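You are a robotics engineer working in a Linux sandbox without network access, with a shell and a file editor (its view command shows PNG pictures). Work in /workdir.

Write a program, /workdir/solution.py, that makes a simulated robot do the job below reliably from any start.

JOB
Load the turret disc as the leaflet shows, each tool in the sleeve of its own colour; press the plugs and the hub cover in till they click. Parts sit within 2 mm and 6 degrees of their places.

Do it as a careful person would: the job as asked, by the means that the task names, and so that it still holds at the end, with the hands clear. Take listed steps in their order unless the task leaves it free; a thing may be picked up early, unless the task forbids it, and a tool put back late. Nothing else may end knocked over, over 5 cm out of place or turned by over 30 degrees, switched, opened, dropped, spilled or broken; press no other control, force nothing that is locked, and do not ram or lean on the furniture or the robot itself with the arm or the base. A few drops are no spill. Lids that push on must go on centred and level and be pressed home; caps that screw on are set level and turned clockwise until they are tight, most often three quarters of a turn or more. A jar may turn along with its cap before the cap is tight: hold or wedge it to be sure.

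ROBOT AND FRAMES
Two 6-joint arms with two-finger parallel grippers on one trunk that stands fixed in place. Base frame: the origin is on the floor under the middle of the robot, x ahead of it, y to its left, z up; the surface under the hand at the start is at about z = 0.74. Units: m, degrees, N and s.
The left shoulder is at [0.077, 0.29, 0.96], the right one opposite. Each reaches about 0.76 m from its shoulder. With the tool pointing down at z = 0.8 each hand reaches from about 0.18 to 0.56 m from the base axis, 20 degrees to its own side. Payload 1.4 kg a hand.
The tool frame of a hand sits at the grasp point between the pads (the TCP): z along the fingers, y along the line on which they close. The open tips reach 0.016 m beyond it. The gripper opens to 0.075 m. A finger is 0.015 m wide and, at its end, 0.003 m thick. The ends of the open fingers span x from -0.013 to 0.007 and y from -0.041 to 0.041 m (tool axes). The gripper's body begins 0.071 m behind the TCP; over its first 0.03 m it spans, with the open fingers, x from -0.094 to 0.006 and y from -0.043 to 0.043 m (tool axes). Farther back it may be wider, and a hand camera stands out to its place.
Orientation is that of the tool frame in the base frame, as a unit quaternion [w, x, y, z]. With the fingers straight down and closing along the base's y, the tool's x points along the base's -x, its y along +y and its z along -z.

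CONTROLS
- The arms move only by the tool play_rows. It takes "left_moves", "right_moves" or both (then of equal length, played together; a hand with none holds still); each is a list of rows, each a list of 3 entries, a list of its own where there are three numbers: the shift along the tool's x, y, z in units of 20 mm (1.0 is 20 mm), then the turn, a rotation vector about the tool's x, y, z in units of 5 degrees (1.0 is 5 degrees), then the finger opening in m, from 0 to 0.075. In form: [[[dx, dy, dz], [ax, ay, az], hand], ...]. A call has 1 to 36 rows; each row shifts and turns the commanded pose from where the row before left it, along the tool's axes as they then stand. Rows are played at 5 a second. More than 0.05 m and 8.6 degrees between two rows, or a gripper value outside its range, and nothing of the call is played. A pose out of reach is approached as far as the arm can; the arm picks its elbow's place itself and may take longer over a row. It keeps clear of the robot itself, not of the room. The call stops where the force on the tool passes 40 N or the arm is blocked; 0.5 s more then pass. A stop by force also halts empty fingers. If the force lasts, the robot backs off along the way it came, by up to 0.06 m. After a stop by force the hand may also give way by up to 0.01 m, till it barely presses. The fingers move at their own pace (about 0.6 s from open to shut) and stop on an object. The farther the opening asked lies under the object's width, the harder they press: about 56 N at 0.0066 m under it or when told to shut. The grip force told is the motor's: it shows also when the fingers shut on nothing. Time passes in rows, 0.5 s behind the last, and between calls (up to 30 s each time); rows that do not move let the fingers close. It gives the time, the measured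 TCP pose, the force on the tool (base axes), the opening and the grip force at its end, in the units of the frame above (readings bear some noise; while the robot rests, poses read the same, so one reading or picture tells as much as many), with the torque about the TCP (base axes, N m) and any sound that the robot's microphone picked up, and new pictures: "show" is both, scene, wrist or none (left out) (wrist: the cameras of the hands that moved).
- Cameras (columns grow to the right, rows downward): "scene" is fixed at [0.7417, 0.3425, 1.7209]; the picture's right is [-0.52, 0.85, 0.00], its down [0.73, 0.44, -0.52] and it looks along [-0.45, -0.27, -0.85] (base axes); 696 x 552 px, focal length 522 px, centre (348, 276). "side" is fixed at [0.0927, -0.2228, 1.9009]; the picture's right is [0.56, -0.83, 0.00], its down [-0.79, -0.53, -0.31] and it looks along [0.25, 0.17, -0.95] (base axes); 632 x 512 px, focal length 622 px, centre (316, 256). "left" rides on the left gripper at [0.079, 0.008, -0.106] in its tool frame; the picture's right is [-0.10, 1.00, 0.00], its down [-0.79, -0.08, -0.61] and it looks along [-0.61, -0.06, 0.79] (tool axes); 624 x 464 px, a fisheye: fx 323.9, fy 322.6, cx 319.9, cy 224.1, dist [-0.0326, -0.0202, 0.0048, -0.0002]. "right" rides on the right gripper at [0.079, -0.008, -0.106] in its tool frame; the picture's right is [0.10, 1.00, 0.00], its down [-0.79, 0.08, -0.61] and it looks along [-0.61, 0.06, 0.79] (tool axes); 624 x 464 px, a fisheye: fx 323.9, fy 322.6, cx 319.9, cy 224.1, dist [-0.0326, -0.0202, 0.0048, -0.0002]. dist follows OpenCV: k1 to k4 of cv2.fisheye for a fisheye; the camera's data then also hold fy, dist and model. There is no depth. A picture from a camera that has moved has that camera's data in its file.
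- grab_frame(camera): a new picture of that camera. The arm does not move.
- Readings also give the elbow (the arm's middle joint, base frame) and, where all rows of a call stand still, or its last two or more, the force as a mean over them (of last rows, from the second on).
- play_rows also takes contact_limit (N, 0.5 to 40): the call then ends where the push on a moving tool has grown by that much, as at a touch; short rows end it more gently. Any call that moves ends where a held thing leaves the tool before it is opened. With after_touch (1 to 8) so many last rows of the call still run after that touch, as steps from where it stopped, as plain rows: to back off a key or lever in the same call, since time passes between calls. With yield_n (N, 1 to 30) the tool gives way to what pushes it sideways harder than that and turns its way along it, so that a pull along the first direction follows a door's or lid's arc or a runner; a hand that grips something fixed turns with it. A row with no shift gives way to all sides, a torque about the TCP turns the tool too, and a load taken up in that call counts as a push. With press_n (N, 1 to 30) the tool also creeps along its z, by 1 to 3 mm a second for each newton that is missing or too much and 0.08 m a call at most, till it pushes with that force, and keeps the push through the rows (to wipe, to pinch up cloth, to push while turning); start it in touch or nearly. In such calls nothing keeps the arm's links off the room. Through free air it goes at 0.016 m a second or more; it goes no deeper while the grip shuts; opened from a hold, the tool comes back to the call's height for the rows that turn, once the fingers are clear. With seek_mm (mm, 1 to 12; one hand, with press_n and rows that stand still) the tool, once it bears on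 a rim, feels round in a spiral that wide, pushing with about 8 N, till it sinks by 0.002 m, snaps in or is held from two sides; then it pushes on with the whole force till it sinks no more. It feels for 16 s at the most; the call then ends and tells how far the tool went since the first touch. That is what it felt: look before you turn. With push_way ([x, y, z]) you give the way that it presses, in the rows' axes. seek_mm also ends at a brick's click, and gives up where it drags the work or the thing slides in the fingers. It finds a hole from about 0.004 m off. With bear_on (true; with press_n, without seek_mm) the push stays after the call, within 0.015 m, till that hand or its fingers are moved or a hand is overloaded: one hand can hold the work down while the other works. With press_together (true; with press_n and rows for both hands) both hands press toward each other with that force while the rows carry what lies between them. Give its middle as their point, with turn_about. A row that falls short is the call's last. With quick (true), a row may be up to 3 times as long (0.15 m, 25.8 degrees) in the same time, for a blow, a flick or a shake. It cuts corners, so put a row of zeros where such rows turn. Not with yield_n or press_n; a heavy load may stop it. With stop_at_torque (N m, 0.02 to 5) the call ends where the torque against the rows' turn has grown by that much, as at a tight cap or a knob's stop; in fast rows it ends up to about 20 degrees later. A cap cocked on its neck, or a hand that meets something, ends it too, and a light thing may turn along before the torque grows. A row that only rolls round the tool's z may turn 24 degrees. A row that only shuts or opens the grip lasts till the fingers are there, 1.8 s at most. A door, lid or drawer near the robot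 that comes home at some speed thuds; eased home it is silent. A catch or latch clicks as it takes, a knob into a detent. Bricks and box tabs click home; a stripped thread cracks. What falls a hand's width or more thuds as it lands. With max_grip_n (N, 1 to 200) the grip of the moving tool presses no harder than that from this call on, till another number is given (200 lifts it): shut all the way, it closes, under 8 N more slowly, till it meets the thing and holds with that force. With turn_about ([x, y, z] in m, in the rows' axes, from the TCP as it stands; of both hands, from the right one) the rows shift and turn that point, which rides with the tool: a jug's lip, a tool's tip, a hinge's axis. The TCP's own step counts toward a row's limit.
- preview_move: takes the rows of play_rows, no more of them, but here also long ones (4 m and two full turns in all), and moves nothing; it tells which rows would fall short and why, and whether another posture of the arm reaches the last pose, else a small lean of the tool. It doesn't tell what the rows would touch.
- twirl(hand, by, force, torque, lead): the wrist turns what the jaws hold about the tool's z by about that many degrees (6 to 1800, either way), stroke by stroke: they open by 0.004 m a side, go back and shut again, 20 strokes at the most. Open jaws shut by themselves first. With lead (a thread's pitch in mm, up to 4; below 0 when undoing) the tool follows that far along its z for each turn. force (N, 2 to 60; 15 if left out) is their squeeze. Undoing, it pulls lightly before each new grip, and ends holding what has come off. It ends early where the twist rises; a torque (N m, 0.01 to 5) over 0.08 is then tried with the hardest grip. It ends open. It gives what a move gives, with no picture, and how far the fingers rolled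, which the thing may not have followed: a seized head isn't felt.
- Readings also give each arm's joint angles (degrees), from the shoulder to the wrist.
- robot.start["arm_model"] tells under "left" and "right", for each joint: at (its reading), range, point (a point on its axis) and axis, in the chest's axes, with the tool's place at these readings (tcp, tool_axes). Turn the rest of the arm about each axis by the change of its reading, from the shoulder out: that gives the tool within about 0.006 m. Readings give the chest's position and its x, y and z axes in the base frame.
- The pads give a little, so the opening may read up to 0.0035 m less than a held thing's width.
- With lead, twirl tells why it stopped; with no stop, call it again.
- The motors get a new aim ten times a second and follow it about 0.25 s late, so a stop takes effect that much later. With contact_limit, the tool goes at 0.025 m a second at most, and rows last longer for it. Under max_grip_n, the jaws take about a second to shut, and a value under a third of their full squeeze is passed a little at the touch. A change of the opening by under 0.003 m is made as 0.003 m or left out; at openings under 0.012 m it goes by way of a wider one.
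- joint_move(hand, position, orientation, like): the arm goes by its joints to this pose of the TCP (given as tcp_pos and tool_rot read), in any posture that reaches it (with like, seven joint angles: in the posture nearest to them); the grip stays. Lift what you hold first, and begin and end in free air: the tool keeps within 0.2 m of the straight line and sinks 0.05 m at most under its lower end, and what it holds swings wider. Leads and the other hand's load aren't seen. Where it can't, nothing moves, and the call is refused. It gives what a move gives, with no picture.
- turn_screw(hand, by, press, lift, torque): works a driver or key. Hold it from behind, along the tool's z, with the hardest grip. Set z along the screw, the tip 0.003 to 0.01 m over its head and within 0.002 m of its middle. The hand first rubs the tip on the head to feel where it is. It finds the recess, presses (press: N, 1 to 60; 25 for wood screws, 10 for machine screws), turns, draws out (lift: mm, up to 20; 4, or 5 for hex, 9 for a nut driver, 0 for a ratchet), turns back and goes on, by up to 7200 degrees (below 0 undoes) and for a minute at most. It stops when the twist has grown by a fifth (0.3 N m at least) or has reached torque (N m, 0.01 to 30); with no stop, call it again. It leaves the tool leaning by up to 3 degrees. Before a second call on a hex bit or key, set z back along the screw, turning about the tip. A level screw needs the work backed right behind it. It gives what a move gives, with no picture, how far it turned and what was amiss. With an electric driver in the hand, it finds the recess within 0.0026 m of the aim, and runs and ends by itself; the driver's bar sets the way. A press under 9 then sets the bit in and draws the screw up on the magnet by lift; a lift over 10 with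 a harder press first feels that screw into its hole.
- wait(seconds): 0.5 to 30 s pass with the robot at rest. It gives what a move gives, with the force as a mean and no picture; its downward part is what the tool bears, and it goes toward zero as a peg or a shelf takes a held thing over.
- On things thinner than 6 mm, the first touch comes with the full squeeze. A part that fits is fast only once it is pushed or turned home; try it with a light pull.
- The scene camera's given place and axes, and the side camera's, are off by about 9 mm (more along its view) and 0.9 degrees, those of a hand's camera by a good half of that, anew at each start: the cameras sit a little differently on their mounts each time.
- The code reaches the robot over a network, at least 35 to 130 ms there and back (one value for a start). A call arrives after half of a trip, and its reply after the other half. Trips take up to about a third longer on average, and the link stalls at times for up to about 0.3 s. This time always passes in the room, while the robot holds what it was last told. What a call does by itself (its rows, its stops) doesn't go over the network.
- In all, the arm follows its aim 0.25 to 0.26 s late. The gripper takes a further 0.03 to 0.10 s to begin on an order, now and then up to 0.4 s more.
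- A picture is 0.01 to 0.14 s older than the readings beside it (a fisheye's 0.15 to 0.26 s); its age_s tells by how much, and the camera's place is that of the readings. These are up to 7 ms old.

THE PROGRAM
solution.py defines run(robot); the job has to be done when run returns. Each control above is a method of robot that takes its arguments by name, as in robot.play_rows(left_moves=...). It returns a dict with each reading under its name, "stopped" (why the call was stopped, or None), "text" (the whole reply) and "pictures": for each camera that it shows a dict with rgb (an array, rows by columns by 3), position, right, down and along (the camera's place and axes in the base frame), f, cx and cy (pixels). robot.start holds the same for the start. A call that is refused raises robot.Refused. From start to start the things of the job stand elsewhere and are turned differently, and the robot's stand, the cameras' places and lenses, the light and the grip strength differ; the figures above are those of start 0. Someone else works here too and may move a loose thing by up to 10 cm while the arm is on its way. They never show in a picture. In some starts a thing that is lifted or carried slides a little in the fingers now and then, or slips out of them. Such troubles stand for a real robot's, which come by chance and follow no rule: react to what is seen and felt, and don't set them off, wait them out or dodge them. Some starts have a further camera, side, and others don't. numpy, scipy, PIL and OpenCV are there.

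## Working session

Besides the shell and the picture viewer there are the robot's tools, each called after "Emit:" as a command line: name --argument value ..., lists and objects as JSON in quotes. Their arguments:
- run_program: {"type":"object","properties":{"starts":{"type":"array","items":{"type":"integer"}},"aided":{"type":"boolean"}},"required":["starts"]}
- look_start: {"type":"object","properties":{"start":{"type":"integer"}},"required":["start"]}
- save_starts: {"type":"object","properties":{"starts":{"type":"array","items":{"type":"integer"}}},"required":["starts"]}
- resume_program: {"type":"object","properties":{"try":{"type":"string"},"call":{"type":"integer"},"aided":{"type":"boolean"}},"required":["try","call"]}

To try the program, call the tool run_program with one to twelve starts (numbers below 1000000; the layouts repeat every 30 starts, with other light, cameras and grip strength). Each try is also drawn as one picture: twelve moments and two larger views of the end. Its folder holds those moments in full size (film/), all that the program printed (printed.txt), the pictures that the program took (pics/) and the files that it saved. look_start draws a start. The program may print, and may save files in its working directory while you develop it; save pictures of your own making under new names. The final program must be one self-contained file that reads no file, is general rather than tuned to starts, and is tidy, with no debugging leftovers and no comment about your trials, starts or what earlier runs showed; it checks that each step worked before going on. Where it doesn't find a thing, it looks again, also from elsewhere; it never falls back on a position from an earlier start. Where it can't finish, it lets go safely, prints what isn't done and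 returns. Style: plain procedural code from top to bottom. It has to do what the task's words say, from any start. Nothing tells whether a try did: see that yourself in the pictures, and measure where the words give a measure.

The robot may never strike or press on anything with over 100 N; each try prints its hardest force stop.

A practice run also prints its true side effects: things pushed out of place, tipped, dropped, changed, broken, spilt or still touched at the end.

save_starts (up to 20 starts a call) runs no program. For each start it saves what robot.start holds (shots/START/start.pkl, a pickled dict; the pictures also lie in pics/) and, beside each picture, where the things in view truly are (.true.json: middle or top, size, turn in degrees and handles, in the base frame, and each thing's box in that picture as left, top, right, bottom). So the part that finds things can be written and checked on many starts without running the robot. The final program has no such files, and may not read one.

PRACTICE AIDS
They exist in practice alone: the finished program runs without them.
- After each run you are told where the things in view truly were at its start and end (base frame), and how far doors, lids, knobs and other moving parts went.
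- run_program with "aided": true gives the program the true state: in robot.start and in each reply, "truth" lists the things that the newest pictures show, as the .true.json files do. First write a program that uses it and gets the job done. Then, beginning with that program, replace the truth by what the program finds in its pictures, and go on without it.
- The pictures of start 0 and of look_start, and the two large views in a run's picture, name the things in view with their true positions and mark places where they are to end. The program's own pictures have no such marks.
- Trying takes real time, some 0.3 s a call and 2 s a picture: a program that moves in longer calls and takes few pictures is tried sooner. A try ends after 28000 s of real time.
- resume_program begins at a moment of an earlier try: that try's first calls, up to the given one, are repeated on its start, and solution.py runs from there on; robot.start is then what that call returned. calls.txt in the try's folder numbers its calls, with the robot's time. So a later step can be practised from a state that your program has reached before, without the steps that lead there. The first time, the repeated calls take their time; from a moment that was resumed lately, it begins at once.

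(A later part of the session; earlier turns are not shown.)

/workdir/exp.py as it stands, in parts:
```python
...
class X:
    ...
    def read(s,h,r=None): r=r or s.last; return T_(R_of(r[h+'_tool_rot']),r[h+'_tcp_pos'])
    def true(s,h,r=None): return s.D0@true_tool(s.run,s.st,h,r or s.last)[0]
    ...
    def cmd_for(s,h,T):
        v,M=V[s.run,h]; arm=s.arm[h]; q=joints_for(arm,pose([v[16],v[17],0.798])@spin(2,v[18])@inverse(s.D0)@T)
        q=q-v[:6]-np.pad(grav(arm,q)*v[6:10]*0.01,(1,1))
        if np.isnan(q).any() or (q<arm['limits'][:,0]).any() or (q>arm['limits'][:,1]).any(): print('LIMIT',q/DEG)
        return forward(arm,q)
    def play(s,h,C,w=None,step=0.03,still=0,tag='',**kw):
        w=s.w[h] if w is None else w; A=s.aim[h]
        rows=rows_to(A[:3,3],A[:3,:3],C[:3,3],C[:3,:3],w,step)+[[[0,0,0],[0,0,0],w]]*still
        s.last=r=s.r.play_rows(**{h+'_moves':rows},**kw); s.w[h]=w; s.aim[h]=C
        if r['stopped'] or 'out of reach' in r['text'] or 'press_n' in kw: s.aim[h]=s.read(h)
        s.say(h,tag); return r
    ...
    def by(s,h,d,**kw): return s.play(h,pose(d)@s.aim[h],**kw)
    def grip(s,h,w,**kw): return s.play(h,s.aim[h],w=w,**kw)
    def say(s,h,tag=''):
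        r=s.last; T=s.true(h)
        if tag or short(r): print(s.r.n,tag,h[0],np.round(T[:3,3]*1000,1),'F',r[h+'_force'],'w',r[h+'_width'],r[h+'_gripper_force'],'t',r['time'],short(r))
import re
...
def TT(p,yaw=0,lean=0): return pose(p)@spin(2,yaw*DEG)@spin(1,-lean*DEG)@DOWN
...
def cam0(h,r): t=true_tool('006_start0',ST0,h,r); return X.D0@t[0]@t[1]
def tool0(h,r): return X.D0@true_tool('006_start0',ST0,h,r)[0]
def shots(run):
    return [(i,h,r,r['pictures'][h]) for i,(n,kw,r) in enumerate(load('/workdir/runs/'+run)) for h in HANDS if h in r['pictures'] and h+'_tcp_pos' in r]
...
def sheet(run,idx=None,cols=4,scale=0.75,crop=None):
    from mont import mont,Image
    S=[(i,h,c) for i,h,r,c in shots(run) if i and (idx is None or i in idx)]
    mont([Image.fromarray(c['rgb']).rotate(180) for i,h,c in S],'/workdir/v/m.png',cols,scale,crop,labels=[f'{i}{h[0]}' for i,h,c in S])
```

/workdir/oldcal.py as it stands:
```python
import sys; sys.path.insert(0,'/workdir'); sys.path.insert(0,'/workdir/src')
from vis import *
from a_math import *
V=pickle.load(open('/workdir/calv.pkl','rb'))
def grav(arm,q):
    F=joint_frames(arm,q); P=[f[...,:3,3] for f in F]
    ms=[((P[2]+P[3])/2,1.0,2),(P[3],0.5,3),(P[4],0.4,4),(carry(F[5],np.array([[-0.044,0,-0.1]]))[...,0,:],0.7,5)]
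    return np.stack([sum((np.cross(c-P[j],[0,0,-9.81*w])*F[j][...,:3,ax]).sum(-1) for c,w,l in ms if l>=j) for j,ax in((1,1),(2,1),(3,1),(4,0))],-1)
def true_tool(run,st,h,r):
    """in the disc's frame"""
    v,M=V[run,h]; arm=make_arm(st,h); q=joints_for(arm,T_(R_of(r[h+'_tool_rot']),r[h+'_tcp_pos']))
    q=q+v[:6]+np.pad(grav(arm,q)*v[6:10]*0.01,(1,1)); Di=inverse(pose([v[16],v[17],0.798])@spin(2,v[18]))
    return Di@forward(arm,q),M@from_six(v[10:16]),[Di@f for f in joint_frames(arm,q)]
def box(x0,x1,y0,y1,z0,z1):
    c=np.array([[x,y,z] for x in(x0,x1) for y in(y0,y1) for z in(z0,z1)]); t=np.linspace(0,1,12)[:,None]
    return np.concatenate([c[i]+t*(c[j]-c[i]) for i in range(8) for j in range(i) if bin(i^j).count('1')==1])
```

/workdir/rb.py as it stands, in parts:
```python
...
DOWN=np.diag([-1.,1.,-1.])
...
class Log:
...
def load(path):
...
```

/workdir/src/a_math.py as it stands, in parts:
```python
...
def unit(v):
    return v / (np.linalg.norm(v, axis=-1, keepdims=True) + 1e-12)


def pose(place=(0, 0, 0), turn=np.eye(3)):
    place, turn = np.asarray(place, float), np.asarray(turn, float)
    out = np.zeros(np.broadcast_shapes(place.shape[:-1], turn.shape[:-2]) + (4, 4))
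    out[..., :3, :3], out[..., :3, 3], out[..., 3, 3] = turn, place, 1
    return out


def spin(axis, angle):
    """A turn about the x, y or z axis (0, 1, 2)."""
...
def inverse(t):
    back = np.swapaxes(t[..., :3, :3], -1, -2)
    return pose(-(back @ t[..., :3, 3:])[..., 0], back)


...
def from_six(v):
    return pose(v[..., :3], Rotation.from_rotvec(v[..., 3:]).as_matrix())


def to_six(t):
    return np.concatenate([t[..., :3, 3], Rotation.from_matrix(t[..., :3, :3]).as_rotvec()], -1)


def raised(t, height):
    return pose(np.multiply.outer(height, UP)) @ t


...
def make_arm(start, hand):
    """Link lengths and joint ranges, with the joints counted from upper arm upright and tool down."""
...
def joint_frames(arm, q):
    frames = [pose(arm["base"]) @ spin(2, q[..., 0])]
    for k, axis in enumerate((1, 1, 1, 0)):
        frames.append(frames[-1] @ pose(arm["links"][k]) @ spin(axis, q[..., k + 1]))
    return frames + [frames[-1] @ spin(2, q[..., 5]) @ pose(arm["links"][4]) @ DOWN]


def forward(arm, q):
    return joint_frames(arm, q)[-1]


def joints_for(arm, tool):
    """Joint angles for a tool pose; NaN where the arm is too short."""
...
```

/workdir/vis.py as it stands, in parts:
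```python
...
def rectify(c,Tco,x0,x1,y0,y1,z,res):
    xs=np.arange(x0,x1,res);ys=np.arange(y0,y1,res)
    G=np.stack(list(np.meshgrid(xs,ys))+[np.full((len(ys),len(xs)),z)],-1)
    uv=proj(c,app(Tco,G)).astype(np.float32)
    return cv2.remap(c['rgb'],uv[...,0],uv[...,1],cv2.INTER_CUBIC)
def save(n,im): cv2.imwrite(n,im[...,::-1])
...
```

```bash
cd /workdir && cat >> exp.py <<'E'
def side(c,Tc,p,half=0.035,z0=-0.01,z1=0.04,res=0.0001,gain=1.0):
    """picture on the upright plane through p; ticks in mm above p"""
    p=np.array(p,float); v=p-Tc[:3,3]; v[2]=0; v=unit(v); F=pose(p,np.stack([np.cross(-UP,v),-UP,v],1))
    im=np.clip(rectify(c,inverse(Tc)@F,-half,half,-z1,-z0,0,res)*gain,0,255).astype(np.uint8)
    for k in range(int(np.ceil(z0*200))*5,int(z1*1000),5): y=int((z1-k/1000)/res); cv2.line(im,(0,y),(10,y),(0,255,255),1); cv2.putText(im,str(k),(12,y+4),0,0.4,(0,255,255))
    for k in range(-int(half*200)*5,int(half*1000),5): x=int((half+k/1000)/res); cv2.line(im,(x,0),(x,10),(0,255,255),1); cv2.putText(im,str(k),(x-8,22),0,0.35,(0,255,255))
    return im
E
python3 - <<'E'
from exp import *
S={i:(c,cam0(h,r),r) for i,h,r,c in shots('012_start0') if i}
T=tool0('right',S[17][2])
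a=side(*S[7][:2],[0.208,-0.139,0.74],gain=1.6); b=side(*S[7][:2],[0.2884,-0.1746,0.74],gain=2.5); c=side(*S[17][:2],T[:3,3]-[0,0,0.0187],gain=2); d=side(*S[17][:2],[0.494,0.059,0.74],gain=1.3)
print(S[7][1][:3,3],S[17][1][:3,3])
save('v/a.png',np.vstack([np.hstack([a,b]),np.hstack([c,d])]))
E
```

```text
[ 0.2046 -0.2692  0.7958] [0.2122 0.2352 0.8953]
```

View /workdir/v/a.png

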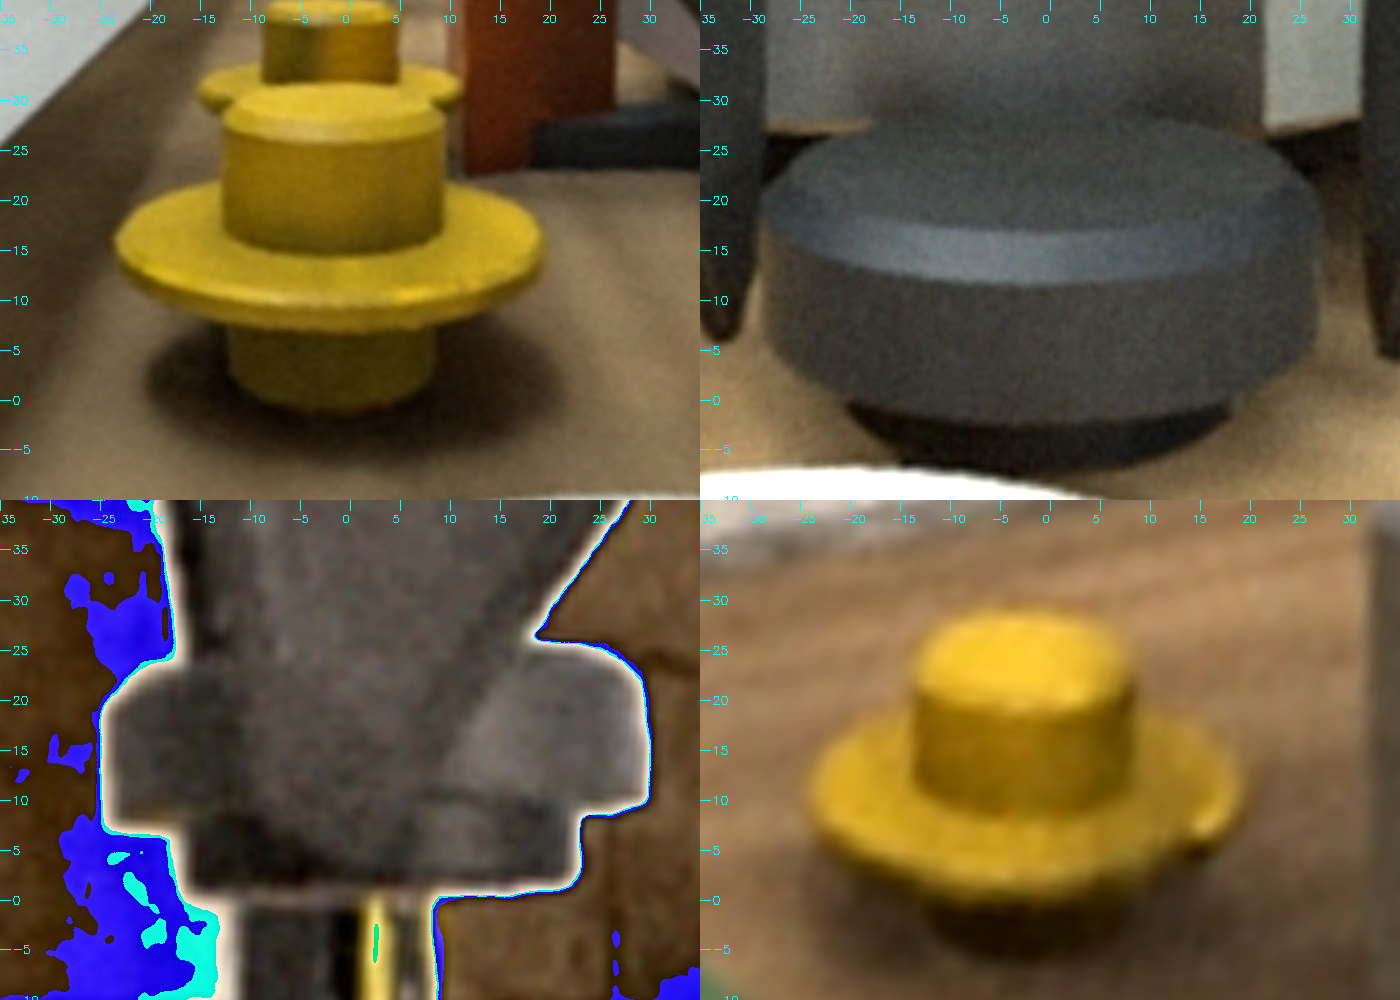

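```bash
cd /workdir
cat >> exp.py <<'E'
def GG(p,yaw,lean,g=(0.002,0.011)): return TT(p,yaw,lean)@pose([-g[0],0,-g[1]])
class Y(X):
    def sync(s,h):
        if np.linalg.norm(s.aim[h][:3,3]-s.read(h)[:3,3])>0.008: s.aim[h]=s.read(h)
    def pick(s,h,tag,T,w,lift=0.13):
        go=s.go; go(h,raised(T,lift),w=w); go(h,raised(T,0.06),show='wrist')
        go(h,raised(T,0.008),contact_limit=20); s.creep(h,T,tag='at '+tag,show='wrist')
        s.grip(h,0.0,show='wrist',tag='shut'); s.G=s.true(h)
        go(h,raised(T,0.06),step=0.01); go(h,raised(T,lift),show='wrist')
    def creep(s,h,T,**kw):
        if kw.get('show'): kw['still']=2
        return s.play(h,s.aim[h]@inverse(s.read(h))@s.cmd_for(h,T),step=0.004,**kw)
    def tryin(s,h,T,up,tag,off=(0,0,0),limit=12,show='none'):
        T=pose(T[:3,3]+[off[0]/1000,off[1]/1000,0])@spin(2,off[2]*DEG)@pose(turn=T[:3,:3])
        s.go(h,raised(T,up+0.025),step=0.015); s.sync(h); s.go(h,raised(T,up+0.012),step=0.004); s.creep(h,raised(T,up+0.006)); s.creep(h,raised(T,up+0.002),show=show)
        e=np.round((s.true(h)[:3,3]-T[:3,3])*1000,1)
        r=s.by(h,[0,0,-up-0.002-0.022],contact_limit=limit,show=show)
        print('   ',tag,off,'hover',e,'end',np.round((s.true(h)[:3,3]-T[:3,3])*1000,1),r[h+'_force'])
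    def press(s,h,T,forces=(8,14,20,26,30)):
        for f in forces:
            r=s.play(h,s.aim[h],still=8,press_n=f,push_way=list(s.aim[h][:3,:3].T@[0,0,-1]),tag='press %d'%f)
            if 'click' in r['text'] or r['stopped']: break
        s.by(h,[0,0,max(0,r[h+'_force'][2]-4)/700],step=0.01,tag='relax'); s.aim[h]=s.read(h)
    def leave(s,h,T,w,lift=0.08):
        s.grip(h,w,tag='open'); s.go(h,raised(T,lift),step=0.015); s.sync(h); s.go(h,raised(T,lift),show='wrist')
E
sed -i "s/if tag or short(r): print/if tag or short(r).replace('TOUCH','')[35:] or 'click' in r['text']: print/" exp.py
cat > solution.py <<'E'
import sys; sys.path.insert(0,'/workdir')
from exp import *
def run(robot):
    x=Y(robot); go=x.go
    go('left',TT([0.28,0.3,1.0])); go('right',TT([0.28,-0.3,1.0]))
    def show(h,tag,lean=0):
        o='left' if h=='right' else 'right'; m=np.array([1,1 if h=='right' else -1,1]); sg=m[1]
        Vw=np.array([0.28,0.11,0.90])*m+[0,-0.05*(h=='left'),0]; u=np.array([0.5,-0.866,0])*m
        go(h,TT(Vw+0.18*u+[0,0,0.06],-55*sg,lean))
        go(o,TT(Vw+[0,0,0.03],-60*sg,55)); go(o,TT(Vw,-60*sg,55))
        for yaw in (-55,-10,35):
            go(h,TT(Vw+0.14*u+[0,0,0.03],yaw*sg,lean),show='wrist',tag='show'); x.grip(o,0.075,show='wrist')
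        go(o,TT(Vw+[0,0,0.05],-60*sg,55)); go(o,TT([0.28,0.3*sg,1.0]))
    h='right'; x.pick(h,'cover',GG([0.2884,-0.1746,0.756],45,22),0.066)
    T=GG([0.381,-0.05,0.803+0.008],45,22); go(h,raised(T,0.08))
    for off in ((2,0,0),(-2,0,0),(0,2,0),(0,-2,0),(0,0,0)): x.tryin(h,T,0.008,'cover',off,show='wrist' if off==(0,0,0) else 'none')
    x.press(h,T); x.leave(h,T,0.066); go(h,TT([0.28,-0.3,1.0]))
    h='left'; x.pick(h,'plug',GG([0.4935,0.060,0.7625],-45,18),0.032)
    T=GG([0.441,0.010,0.803+0.0105],-45,18); go(h,raised(T,0.08))
    for off in ((2,0,0),(-2,0,0),(0,2,0),(0,-2,0),(0,0,0)): x.tryin(h,T,0.012,'plug',off,show='wrist' if off==(0,0,0) else 'none')
    x.press(h,T); x.leave(h,T,0.04)
    g=(-0.003,0.003); x.pick(h,'holder',GG([0.222,0.148,0.795],-64,0,g),0.065); show('left','holder')
    T=GG([0.381,0.035,0.803+0.025],0,0,g); go(h,raised(T,0.08))
    for off in ((2,0,0),(-2,0,0),(0,2,0),(0,-2,0),(0,0,4),(0,0,-4),(0,0,0)): x.tryin(h,T,0.032,'holder',off,show='wrist' if off==(0,0,0) else 'none')
    x.leave(h,T,0.058)
E
```

```text
(no output)
```

Emit:
run_program --starts '[0]' --aided true

```text
start 0: the program crashed; ended at 165 s after 101 calls; force stops 0; side effects: td holder4 is still touched; picture: runs/014_start0/film.png
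truly, at the start (base frame, m): tool holder middle [0.206, 0.378, 0.775], turned 22.0 degrees; red reducing sleeve middle [0.309, -0.335, 0.758], turned 128.0 degrees; spotting drill middle [0.44, -0.458, 0.786], turned -90.0 degrees; tool holder middle [0.303, 0.087, 0.775], turned -164.0 degrees; blue reducing sleeve middle [0.501, -0.256, 0.758], turned -49.0 degrees; twist drill middle [0.44, -0.296, 0.798], turned -90.0 degrees; tool holder middle [0.222, 0.148, 0.775], turned 26.0 degrees; green reducing sleeve middle [0.443, -0.5, 0.758], turned -2.0 degrees; reamer middle [0.44, -0.404, 0.794], turned -90.0 degrees; tool holder middle [0.239, 0.28, 0.775], turned -114.0 degrees; white reducing sleeve middle [0.214, -0.251, 0.758], turned -145.0 degrees; countersink middle [0.529, -0.085, 0.782], turned -177.0 degrees; tool holder middle [0.525, 0.227, 0.775], turned 104.0 degrees; orange reducing sleeve middle [0.322, -0.452, 0.758], turned 24.0 degrees; bar stop middle [0.416, -0.183, 0.778], turned 165.0 degrees; blanking plug middle [0.208, -0.139, 0.753], turned 153.0 degrees
truly, at the end (base frame, m): tool holder middle [0.206, 0.378, 0.775], turned 22.0 degrees; red reducing sleeve middle [0.309, -0.335, 0.758], turned 128.0 degrees; spotting drill middle [0.44, -0.458, 0.786], turned -90.0 degrees; tool holder middle [0.303, 0.087, 0.775], turned -164.0 degrees; blue reducing sleeve middle [0.501, -0.256, 0.758], turned -49.0 degrees; twist drill middle [0.44, -0.296, 0.798], turned -90.0 degrees; tool holder middle [0.354, -0.037, 0.895], turned 101.0 degrees; green reducing sleeve middle [0.443, -0.5, 0.758], turned -2.0 degrees; reamer middle [0.44, -0.404, 0.794], turned -90.0 degrees; tool holder middle [0.239, 0.28, 0.775], turned -114.0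 degrees; white reducing sleeve middle [0.214, -0.251, 0.758], turned -145.0 degrees; countersink middle [0.529, -0.085, 0.782], turned -177.0 degrees; tool holder middle [0.525, 0.227, 0.775], turned 104.0 degrees; orange reducing sleeve middle [0.322, -0.452, 0.758], turned 24.0 degrees; bar stop middle [0.416, -0.183, 0.778], turned 165.0 degrees; blanking plug middle [0.208, -0.139, 0.753], turned 153.0 degrees
  r = _umath_linalg.det(a, signature=signature)
Traceback (most recent call last):
  File "solution.py", line 22, in run
    g=(-0.003,0.003); x.pick(h,'holder',GG([0.222,0.148,0.795],-64,0,g),0.065); show('left','holder')
                                                                                ~~~~^^^^^^^^^^^^^^^^^
  File "solution.py", line 12, in show
    go(h,TT(Vw+0.14*u+[0,0,0.03],yaw*sg,lean),show='wrist',tag='show'); x.grip(o,0.075,show='wrist')
    ~~^^^^^^^^^^^^^^^^^^^^^^^^^^^^^^^^^^^^^^^^^^^^^^^^^^^^^^^^^^^^^^^^
  File "/workdir/exp.py", line 27, in go
    r=s.play(h,C,**kw)
  File "/workdir/exp.py", line 20, in play
    rows=rows_to(A[:3,3],A[:3,:3],C[:3,3],C[:3,:3],w,step)+[[[0,0,0],[0,0,0],w]]*still
         ~~~~~~~^^^^^^^^^^^^^^^^^^^^^^^^^^^^^^^^^^^^^^^^^^
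  File "/workdir/rb.py", line 10, in rows_to
    rv=Rot.from_matrix(R0.T@R1).as_rotvec()
       ~~~~~~~~~~~~~~~^^^^^^^^^
  File "scipy/spatial/transform/_rotation.pyx", line 1159, in scipy.spatial.transform._rotation.Rotation.from_matrix
numpy.linalg.LinAlgError: SVD did not converge
```

```bash
cd /workdir && cut -c1-260 runs/014_start0/out.txt; python3 -c "
from exp import *
print([(i,h[0]) for i,h,r,c in shots('014_start0')])
sheet('014_start0',cols=5,scale=0.9,crop=(110,130,510,464))"
```

```text
6 at cover r [ 286.1 -176.1  767.2] F [-0.8, -0.1, 0.8] w 0.066 0.2 t 11.7 
7 shut r [ 286.5 -175.6  767.3] F [0.6, 0.4, 1.8] w 0.0529 56.1 t 13.2 
    cover (2, 0, 0) hover [ 0.7 -0.8  8.4] end [-0.4 -1.3  4.2] [1.9, 1.3, 0.2]
    cover (-2, 0, 0) hover [-0.5 -0.3 10. ] end [ 1.3  1.1 -1.3] [1.5, 0.5, 0.8]
    cover (0, 2, 0) hover [-0.3 -0.6  9.1] end [-0.5 -1.  -2.1] [-0.1, -0.7, 0.7]
    cover (0, -2, 0) hover [ 0.1  0.5 10.7] end [-0.3  1.9  3.1] [1.7, 0.9, 1.1]
    cover (0, 0, 0) hover [-0.2 -0.4 10.1] end [ 0.1  0.3 -0.7] [0.1, -0.1, -0.1]
36 press 8 r [379.8 -51.2 819.9] F [-0.7, -0.5, 6.9] w 0.0529 55.2 t 53.9 
37 press 14 r [380.  -51.3 819.1] F [-2.8, -1.6, 14.6] w 0.0529 55.5 t 56.3 
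38 press 20 r [379.9 -50.8 817.9] F [-3.3, -3.0, 20.3] w 0.0524 52.4 t 58.7 
39 press 26 r [379.7 -50.5 817.4] F [-7.2, -5.4, 26.8] w 0.0524 53.2 t 61.1 
40 press 30 r [379.3 -51.  816. ] F [-9.1, -6.8, 30.2] w 0.0524 52.6 t 63.5 
41 relax r [379.2 -50.2 818.9] F [-3.2, -3.1, 7.7] w 0.0524 52.7 t 64.9 
42 open r [382.  -52.5 819.4] F [-2.3, -2.5, 8.7] w 0.0663 0.0 t 66.0 heard: snap
49 at plug l [493.4  60.8 774.2] F [-0.4, 0.2, 1.1] w 0.0318 0.0 t 80.8 
50 shut l [493.4  60.5 774.2] F [0.0, -0.8, 0.8] w 0.0206 56.0 t 81.8 
    plug (2, 0, 0) hover [ 1.6  0.5 15.5] end [ 0.   1.  12.1] [-1.0, 0.1, 0.4]
    plug (-2, 0, 0) hover [ 0.6 -0.4 14.7] end [-1.1  0.9 10.6] [1.9, -0.8, 1.2]
    plug (0, 2, 0) hover [-0.1  0.8 12.8] end [-2.9  2.2 10.4] [0.6, -0.1, 0.3]
    plug (0, -2, 0) hover [-0.8  0.8 12.6] end [-0.3  0.7 10.6] [1.9, -1.5, 1.0]
    plug (0, 0, 0) hover [ 0.1  1.  13.3] end [-1.9  1.9 11.8] [-0.3, -0.3, 0.7]
79 press 8 l [439.8  12.4 834.3] F [0.7, -1.5, 6.6] w 0.0206 55.8 t 122.3 
80 press 14 l [440.2  10.9 833.2] F [-2.5, 2.0, 13.0] w 0.0206 55.8 t 124.7 
81 press 20 l [441.7  10.3 832.8] F [-1.8, 0.5, 17.3] w 0.0206 56.1 t 127.1 
82 press 26 l [450.6   2.7 824.1] F [-4.5, 3.1, 23.0] w 0.0206 55.5 t 129.5 
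83 press 30 l [450.    2.6 822.5] F [-8.7, 6.0, 28.5] w 0.0206 56.1 t 131.9 
84 relax l [450.3   2.2 824.9] F [-7.5, 5.5, 15.6] w 0.0206 56.5 t 133.3 
85 open l [453.5  -0.  818.2] F [-4.1, 4.0, 13.2] w 0.0396 0.1 t 134.3 
91 at holder l [220.6 150.8 798.3] F [-0.8, 0.2, 0.8] w 0.0646 0.0 t 145.8 
92 shut l [221.1 150.7 798.2] F [0.1, 0.0, 0.7] w 0.0439 55.9 t 147.5 
98 show l [351.5 -33.8 922. ] F [7.9, -6.1, -3.1] w 0.0439 55.8 t 160.6 
100 show l [353.8 -37.1 920.4] F [0.5, -0.3, -4.6] w 0.0439 55.7 t 164.0 
LIMIT [-47.3748      nan      nan      nan      nan   9.5265]
[(0, 'l'), (0, 'r'), (4, 'r'), (6, 'r'), (7, 'r'), (9, 'r'), (34, 'r'), (35, 'r'), (44, 'r'), (47, 'l'), (49, 'l'), (50, 'l'), (52, 'l'), (77, 'l'), (78, 'l'), (87, 'l'), (89, 'l'), (91, 'l'), (92, 'l'), (94, 'l'), (98, 'l'), (99, 'r'), (100, 'l'), (101, 'r')]
```

View /workdir/v/m.png

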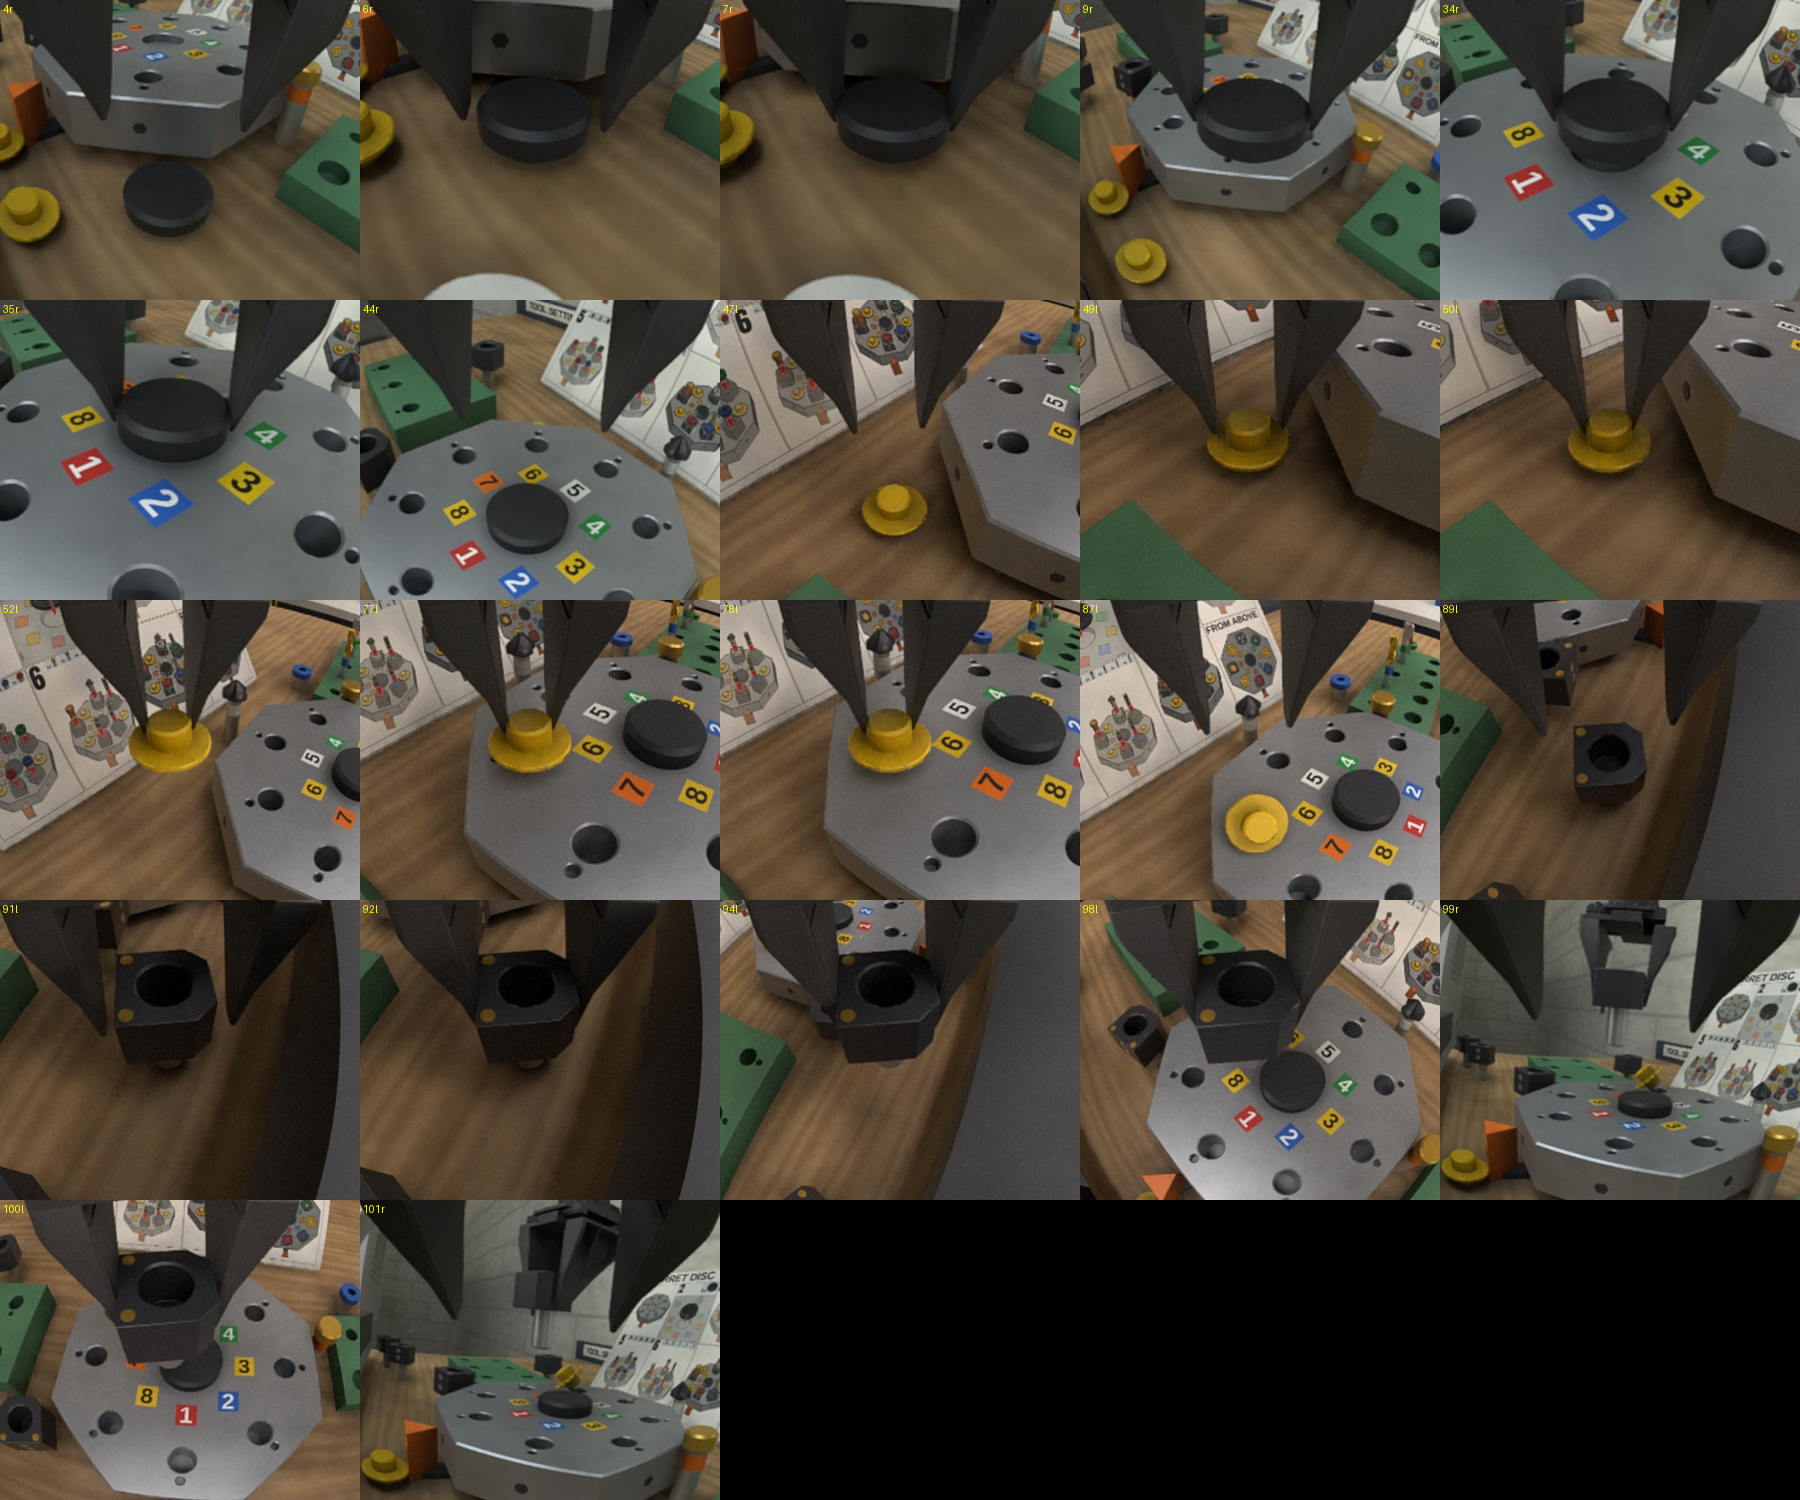

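```bash
cd /workdir && python3 - <<'E'
from exp import *
S={i:(c,cam0(h,r),r) for i,h,r,c in shots('014_start0') if i}
o=[]
for i in (99,101):
    T=tool0('left',S[i][2]); o.append(side(*S[i][:2],T[:3,3]-[0,0,0.0582],z0=-0.005,z1=0.075,gain=2.2,res=0.000125))
c,Tc,r=S[91]
im=rectify(c,inverse(Tc)@pose([0.222,0.148,0.81])@spin(2,26*DEG),-0.04,0.04,-0.04,0.04,0,0.000125); im=np.clip(im*3.5,0,255).astype(np.uint8)
for k in range(-35,40,5): x=int((k+40)*8); cv2.line(im,(x,0),(x,10),(0,255,255),1); cv2.putText(im,str(k),(x-8,22),0,0.35,(0,255,255)); cv2.line(im,(0,x),(10,x),(0,255,255),1); cv2.putText(im,str(k),(12,x+4),0,0.35,(0,255,255))
save('v/a.png',np.hstack([a[:640] for a in o+[im]]))
E
```

```text
(no output)
```

View /workdir/v/a.png

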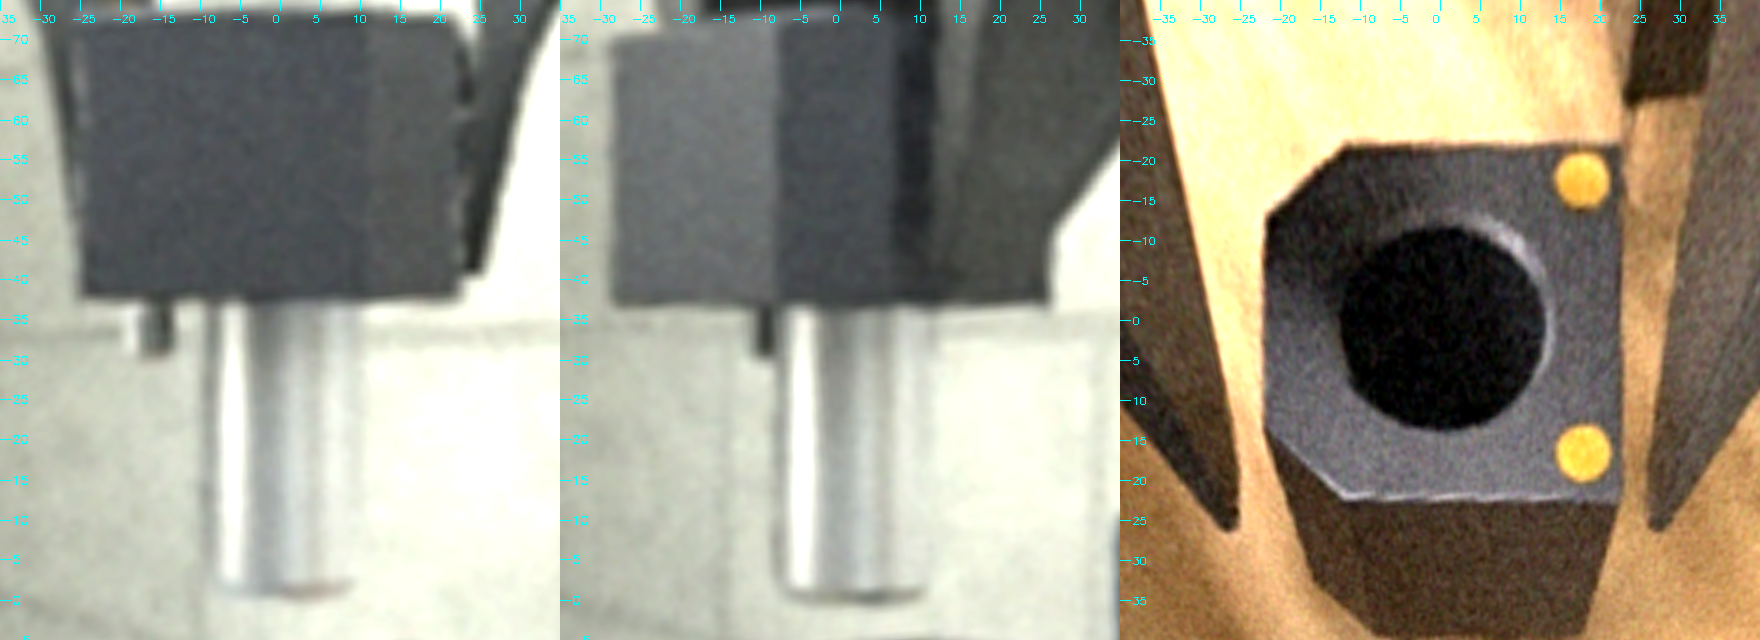

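```bash
cd /workdir
cat > src/b_arm.py <<'E'


# ---------------------------------------------------------------- where a hand truly is

# Per arm: 6 joint offsets, 4 sags (rad per 100 N m), 6 for the camera's mount, 3 for the arm's foot.
TUNE_MEAN = np.r_[np.zeros(6), 0.04, -0.2, 0.8, 1.2, np.zeros(9)]
TUNE_SPREAD = np.r_[np.array([0.8, 0.8, 0.8, 2, 2, 3]) * DEG, 0.08, 0.15, 0.4, 0.8, 0.004, 0.004, 0.007, [0.6 * DEG] * 3, [0.001] * 3]
BACKLASH = 0.12 * DEG


def gravity_load(arm, q):
    frames = joint_frames(arm, q)
    at = [f[..., :3, 3] for f in frames]
    masses = (((at[2] + at[3]) / 2, 1.0, 2), (at[3], 0.5, 3), (at[4], 0.4, 4), ((frames[5] @ [-0.044, 0, -0.1, 1])[..., :3], 0.7, 5))
    return np.stack([sum((np.cross(centre - at[j], -9.81 * kg * UP) * frames[j][..., :3, axis]).sum(-1)
                         for centre, kg, link in masses if link >= j) for j, axis in ((1, 1), (2, 1), (3, 1), (4, 0))], -1)


def joint_error(arm, q, slack, tune):
    error = tune[:6] + 0 * q
    error[..., 1:5] += gravity_load(arm, q) * tune[6:10] / 100
    error[..., 0] -= BACKLASH * slack
    return error


def modelled_tool(arm, q, slack, tune):
    return pose(tune[16:]) @ forward(arm, q + joint_error(arm, q, slack, tune))


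def camera_mount(arm, tune):
    return arm["mount"] @ from_six(tune[10:16])


def tool_now(arm):
    return arm["nudge"] @ modelled_tool(arm, arm["joints"], arm["slack"], arm["tune"])


def readings_for(arm, tool):
    """The joint readings at which the tool truly has this pose."""
    q = joints_for(arm, pose(-arm["tune"][16:]) @ inverse(arm["nudge"]) @ tool)
    return q - joint_error(arm, q, arm["slack"], arm["tune"])


def joint_room(arm, q):
    room = np.minimum(q - arm["limits"][:, 0], arm["limits"][:, 1] - q).min(-1)
    return np.where(np.isnan(room), -1.0, room)


def tool_pose(place, facing, lean):
    """A tool pose whose fingers point down and, by lean, toward the compass direction facing."""
    return pose(place) @ spin(2, facing) @ spin(1, -np.asarray(lean)) @ DOWN


def told_camera(picture):
    axes = np.stack([picture["right"], picture["down"], picture["along"]], 1)
    return pose(picture["position"], Rotation.from_matrix(axes).as_matrix())


def told_tool(reply, hand):
    return pose(reply[hand + "_tcp_pos"], Rotation.from_quat(np.roll(reply[hand + "_tool_rot"], -1)).as_matrix())


def take_readings(arm, reply):
    hand = arm["hand"]
    told = told_tool(reply, hand)
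    if hand in reply["pictures"]:
        camera = told_camera(reply["pictures"][hand])
        arm["pictures"] += 1
        arm["mount"] = arm["mount"] @ from_six(to_six(inverse(told @ arm["mount"]) @ camera) / arm["pictures"])
        told = camera @ inverse(arm["mount"])
    q = joints_for(arm, told)
    arm["slack"] = np.clip(arm["slack"] + (q[0] - arm["joints"][0]) / BACKLASH, -1, 1)
    arm.update(told=told, joints=q, width=reply[hand + "_width"], force=np.array(reply[hand + "_force"]))


def start_arm(start, hand):
    arm, told = make_arm(start, hand), told_tool(start, hand)
    arm.update(side=1 if hand == "left" else -1, tune=TUNE_MEAN.copy(), nudge=np.eye(4), aim=told, joints=joints_for(arm, told),
               slack=0.0, opening=min(start[hand + "_width"], 0.075), held=None, pictures=0, fixes=[], finger_fixes=[],
               mount=inverse(told) @ told_camera(start["pictures"][hand]))
    take_readings(arm, start)
    return arm


# ---------------------------------------------------------------- moving

def play(job, arm, aims, picture=False, **options):
    """Commands these poses, one a row; the call's reply is returned."""
    aims = list(aims) + [aims[-1]] * picture
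    while aims:
        batch, aims = np.array(aims[:36]), aims[36:]
        steps = to_six(inverse(np.concatenate([arm["aim"][None], batch[:-1]])) @ batch)
        rows = [[(s[:3] / 0.02).tolist(), (s[3:] / (5 * DEG)).tolist(), float(arm["opening"])] for s in steps]
        reply = job["robot"].play_rows(**{arm["hand"] + "_moves": rows}, show="wrist" if picture and not aims else "none", **options)
        for each in job["arms"]:
            take_readings(each, reply)
        reply["short"] = bool(reply["stopped"]) or "out of reach" in reply["text"]
        reply["click"] = any(line.startswith("heard") and ("snap" in line or "click" in line) for line in reply["text"].split("\n"))
        job["clicked"] |= reply["click"]
        arm["aim"] = arm["told"] if reply["short"] else batch[-1]
        if reply["short"]:
            break
    return reply


def line_to(arm, aim, step):
    """Poses on the straight line from the commanded pose to another."""
    start = arm["aim"]
    shift, turn = aim[:3, 3] - start[:3, 3], to_six(inverse(start) @ aim)[3:]
    count = int(max(1, np.ceil(np.linalg.norm(shift) / step), np.ceil(np.linalg.norm(turn) / min(7 * DEG, 5 * step))))
    share = np.arange(1, count + 1)[:, None] / count
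    return pose(share * shift) @ start @ from_six(share * np.r_[0, 0, 0, turn])


def joint_path(arm, stops, pace=1.0):
    """Joint angles along straight lines through the stops, eased in and out and spaced to suit the rows."""
    fine = np.concatenate([stops[:1]] + [np.linspace(a, b, 40)[1:] for a, b in zip(stops[:-1], stops[1:])])
    tools = forward(arm, fine)
    steps = to_six(inverse(tools[:-1]) @ tools[1:])
    rows = np.maximum(np.linalg.norm(steps[:, :3], axis=1) / 0.04, np.linalg.norm(steps[:, 3:], axis=1) / (7.5 * DEG)) / pace
    rows = np.r_[0, np.cumsum(rows + 1e-9)]
    count = int(np.ceil(rows[-1])) + 2
    speed = np.minimum(np.minimum(np.arange(1, count + 1), np.arange(count, 0, -1)) / 2.5, 1)
    speed = speed if speed.sum() >= rows[-1] else np.insert(speed, count // 2, 1)
    return np.stack([np.interp(np.cumsum(speed) / speed.sum() * rows[-1], rows, joint) for joint in fine.T], 1)


def set_opening(job, arm, opening, picture=False):
    arm["opening"] = min(opening, 0.075)
    return play(job, arm, [arm["aim"]], picture)
E
cat > solution.py <<'E'
import sys; sys.path.insert(0,'/workdir')
from rb import Log
for f in ('a_math','b_arm'): exec(open('/workdir/src/%s.py'%f).read())
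def run(robot):
    sys.stdout=open('out.txt','w',buffering=1)
    robot=Log(robot); job=dict(robot=robot,arms=[start_arm(robot.start,h) for h in HANDS],clicked=False)
    def go(arm,az,rad,z,turn,lean,pic=True):
        a=az*DEG*arm['side']; q=readings_for(arm,tool_pose([arm['base'][0]+rad*np.cos(a),arm['base'][1]+rad*np.sin(a),z],a+turn*DEG*arm['side'],lean*DEG))
        assert joint_room(arm,q)>0.03,(az,rad,q/DEG)
        r=play(job,arm,forward(arm,joint_path(arm,np.array([joints_for(arm,arm['aim']),q]))),pic)
        if r['short']: print(az,rad,r['text'][-300:])
    for arm in job['arms']: go(arm,45,0.26,1.02,0,0,False)
    for arm in job['arms']:
        for p in ((62,0.27,1.0,0,-4),(28,0.26,1.0,-12,-5),(-8,0.25,1.0,0,-6),(-45,0.28,1.0,0,-3),(-52,0.43,0.96,20,12),(-28,0.42,0.96,-35,10),(-12,0.42,0.96,5,11),(18,0.42,0.96,0,10),(48,0.42,0.96,0,10)): go(arm,*p)
        go(arm,45,0.26,1.02,0,0,False)
E
python3 - <<'E'
import pickle,sys
for f in ('a_math','b_arm'): exec(open('/workdir/src/%s.py'%f).read())
st=pickle.load(open('shots/0/start.pkl','rb')); arm=start_arm(st,'left')
for az,rad,z,turn,lean in ((45,0.26,1.02,0,0),(62,0.27,1.0,0,-4),(28,0.26,1.0,-12,-5),(-8,0.25,1.0,0,-6),(-45,0.28,1.0,0,-3),(-52,0.43,0.96,20,12),(-28,0.42,0.96,-35,10),(-12,0.42,0.96,5,11),(18,0.42,0.96,0,10),(48,0.42,0.96,0,10)):
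    a=az*DEG; q=readings_for(arm,tool_pose([arm['base'][0]+rad*np.cos(a),arm['base'][1]+rad*np.sin(a),z],a+turn*DEG,lean*DEG)); print(np.round(q/DEG), len(joint_path(arm,np.array([arm['joints'],q]))))
print([ (k,list(pickle.load(open(f'shots/{k}/start.pkl','rb'))['pictures'])) for k in range(30) if not {'left','right'}<=set(pickle.load(open(f'shots/{k}/start.pkl','rb'))['pictures'])])
E
```

```text
[45.  7. -2. -5. -0. -0.] 12
[62. 13. -3. -5.  0.  0.] 14
[ 26.  11.  -1.  -5.   1. -10.] 10
[-8. 10.  1. -4.  0. -0.] 6
[-45.  14.  -5.  -6.   0.   0.] 9
[-52.  35. -28. -19.   4.  19.] 7
[-29.  35. -27. -16.  -6. -33.] 11
[-12.  33. -25. -19.   1.   5.] 7
[ 18.  35. -27. -18.   0.   0.] 11
[ 48.  35. -27. -18.  -0.  -0.] 16
[]
```

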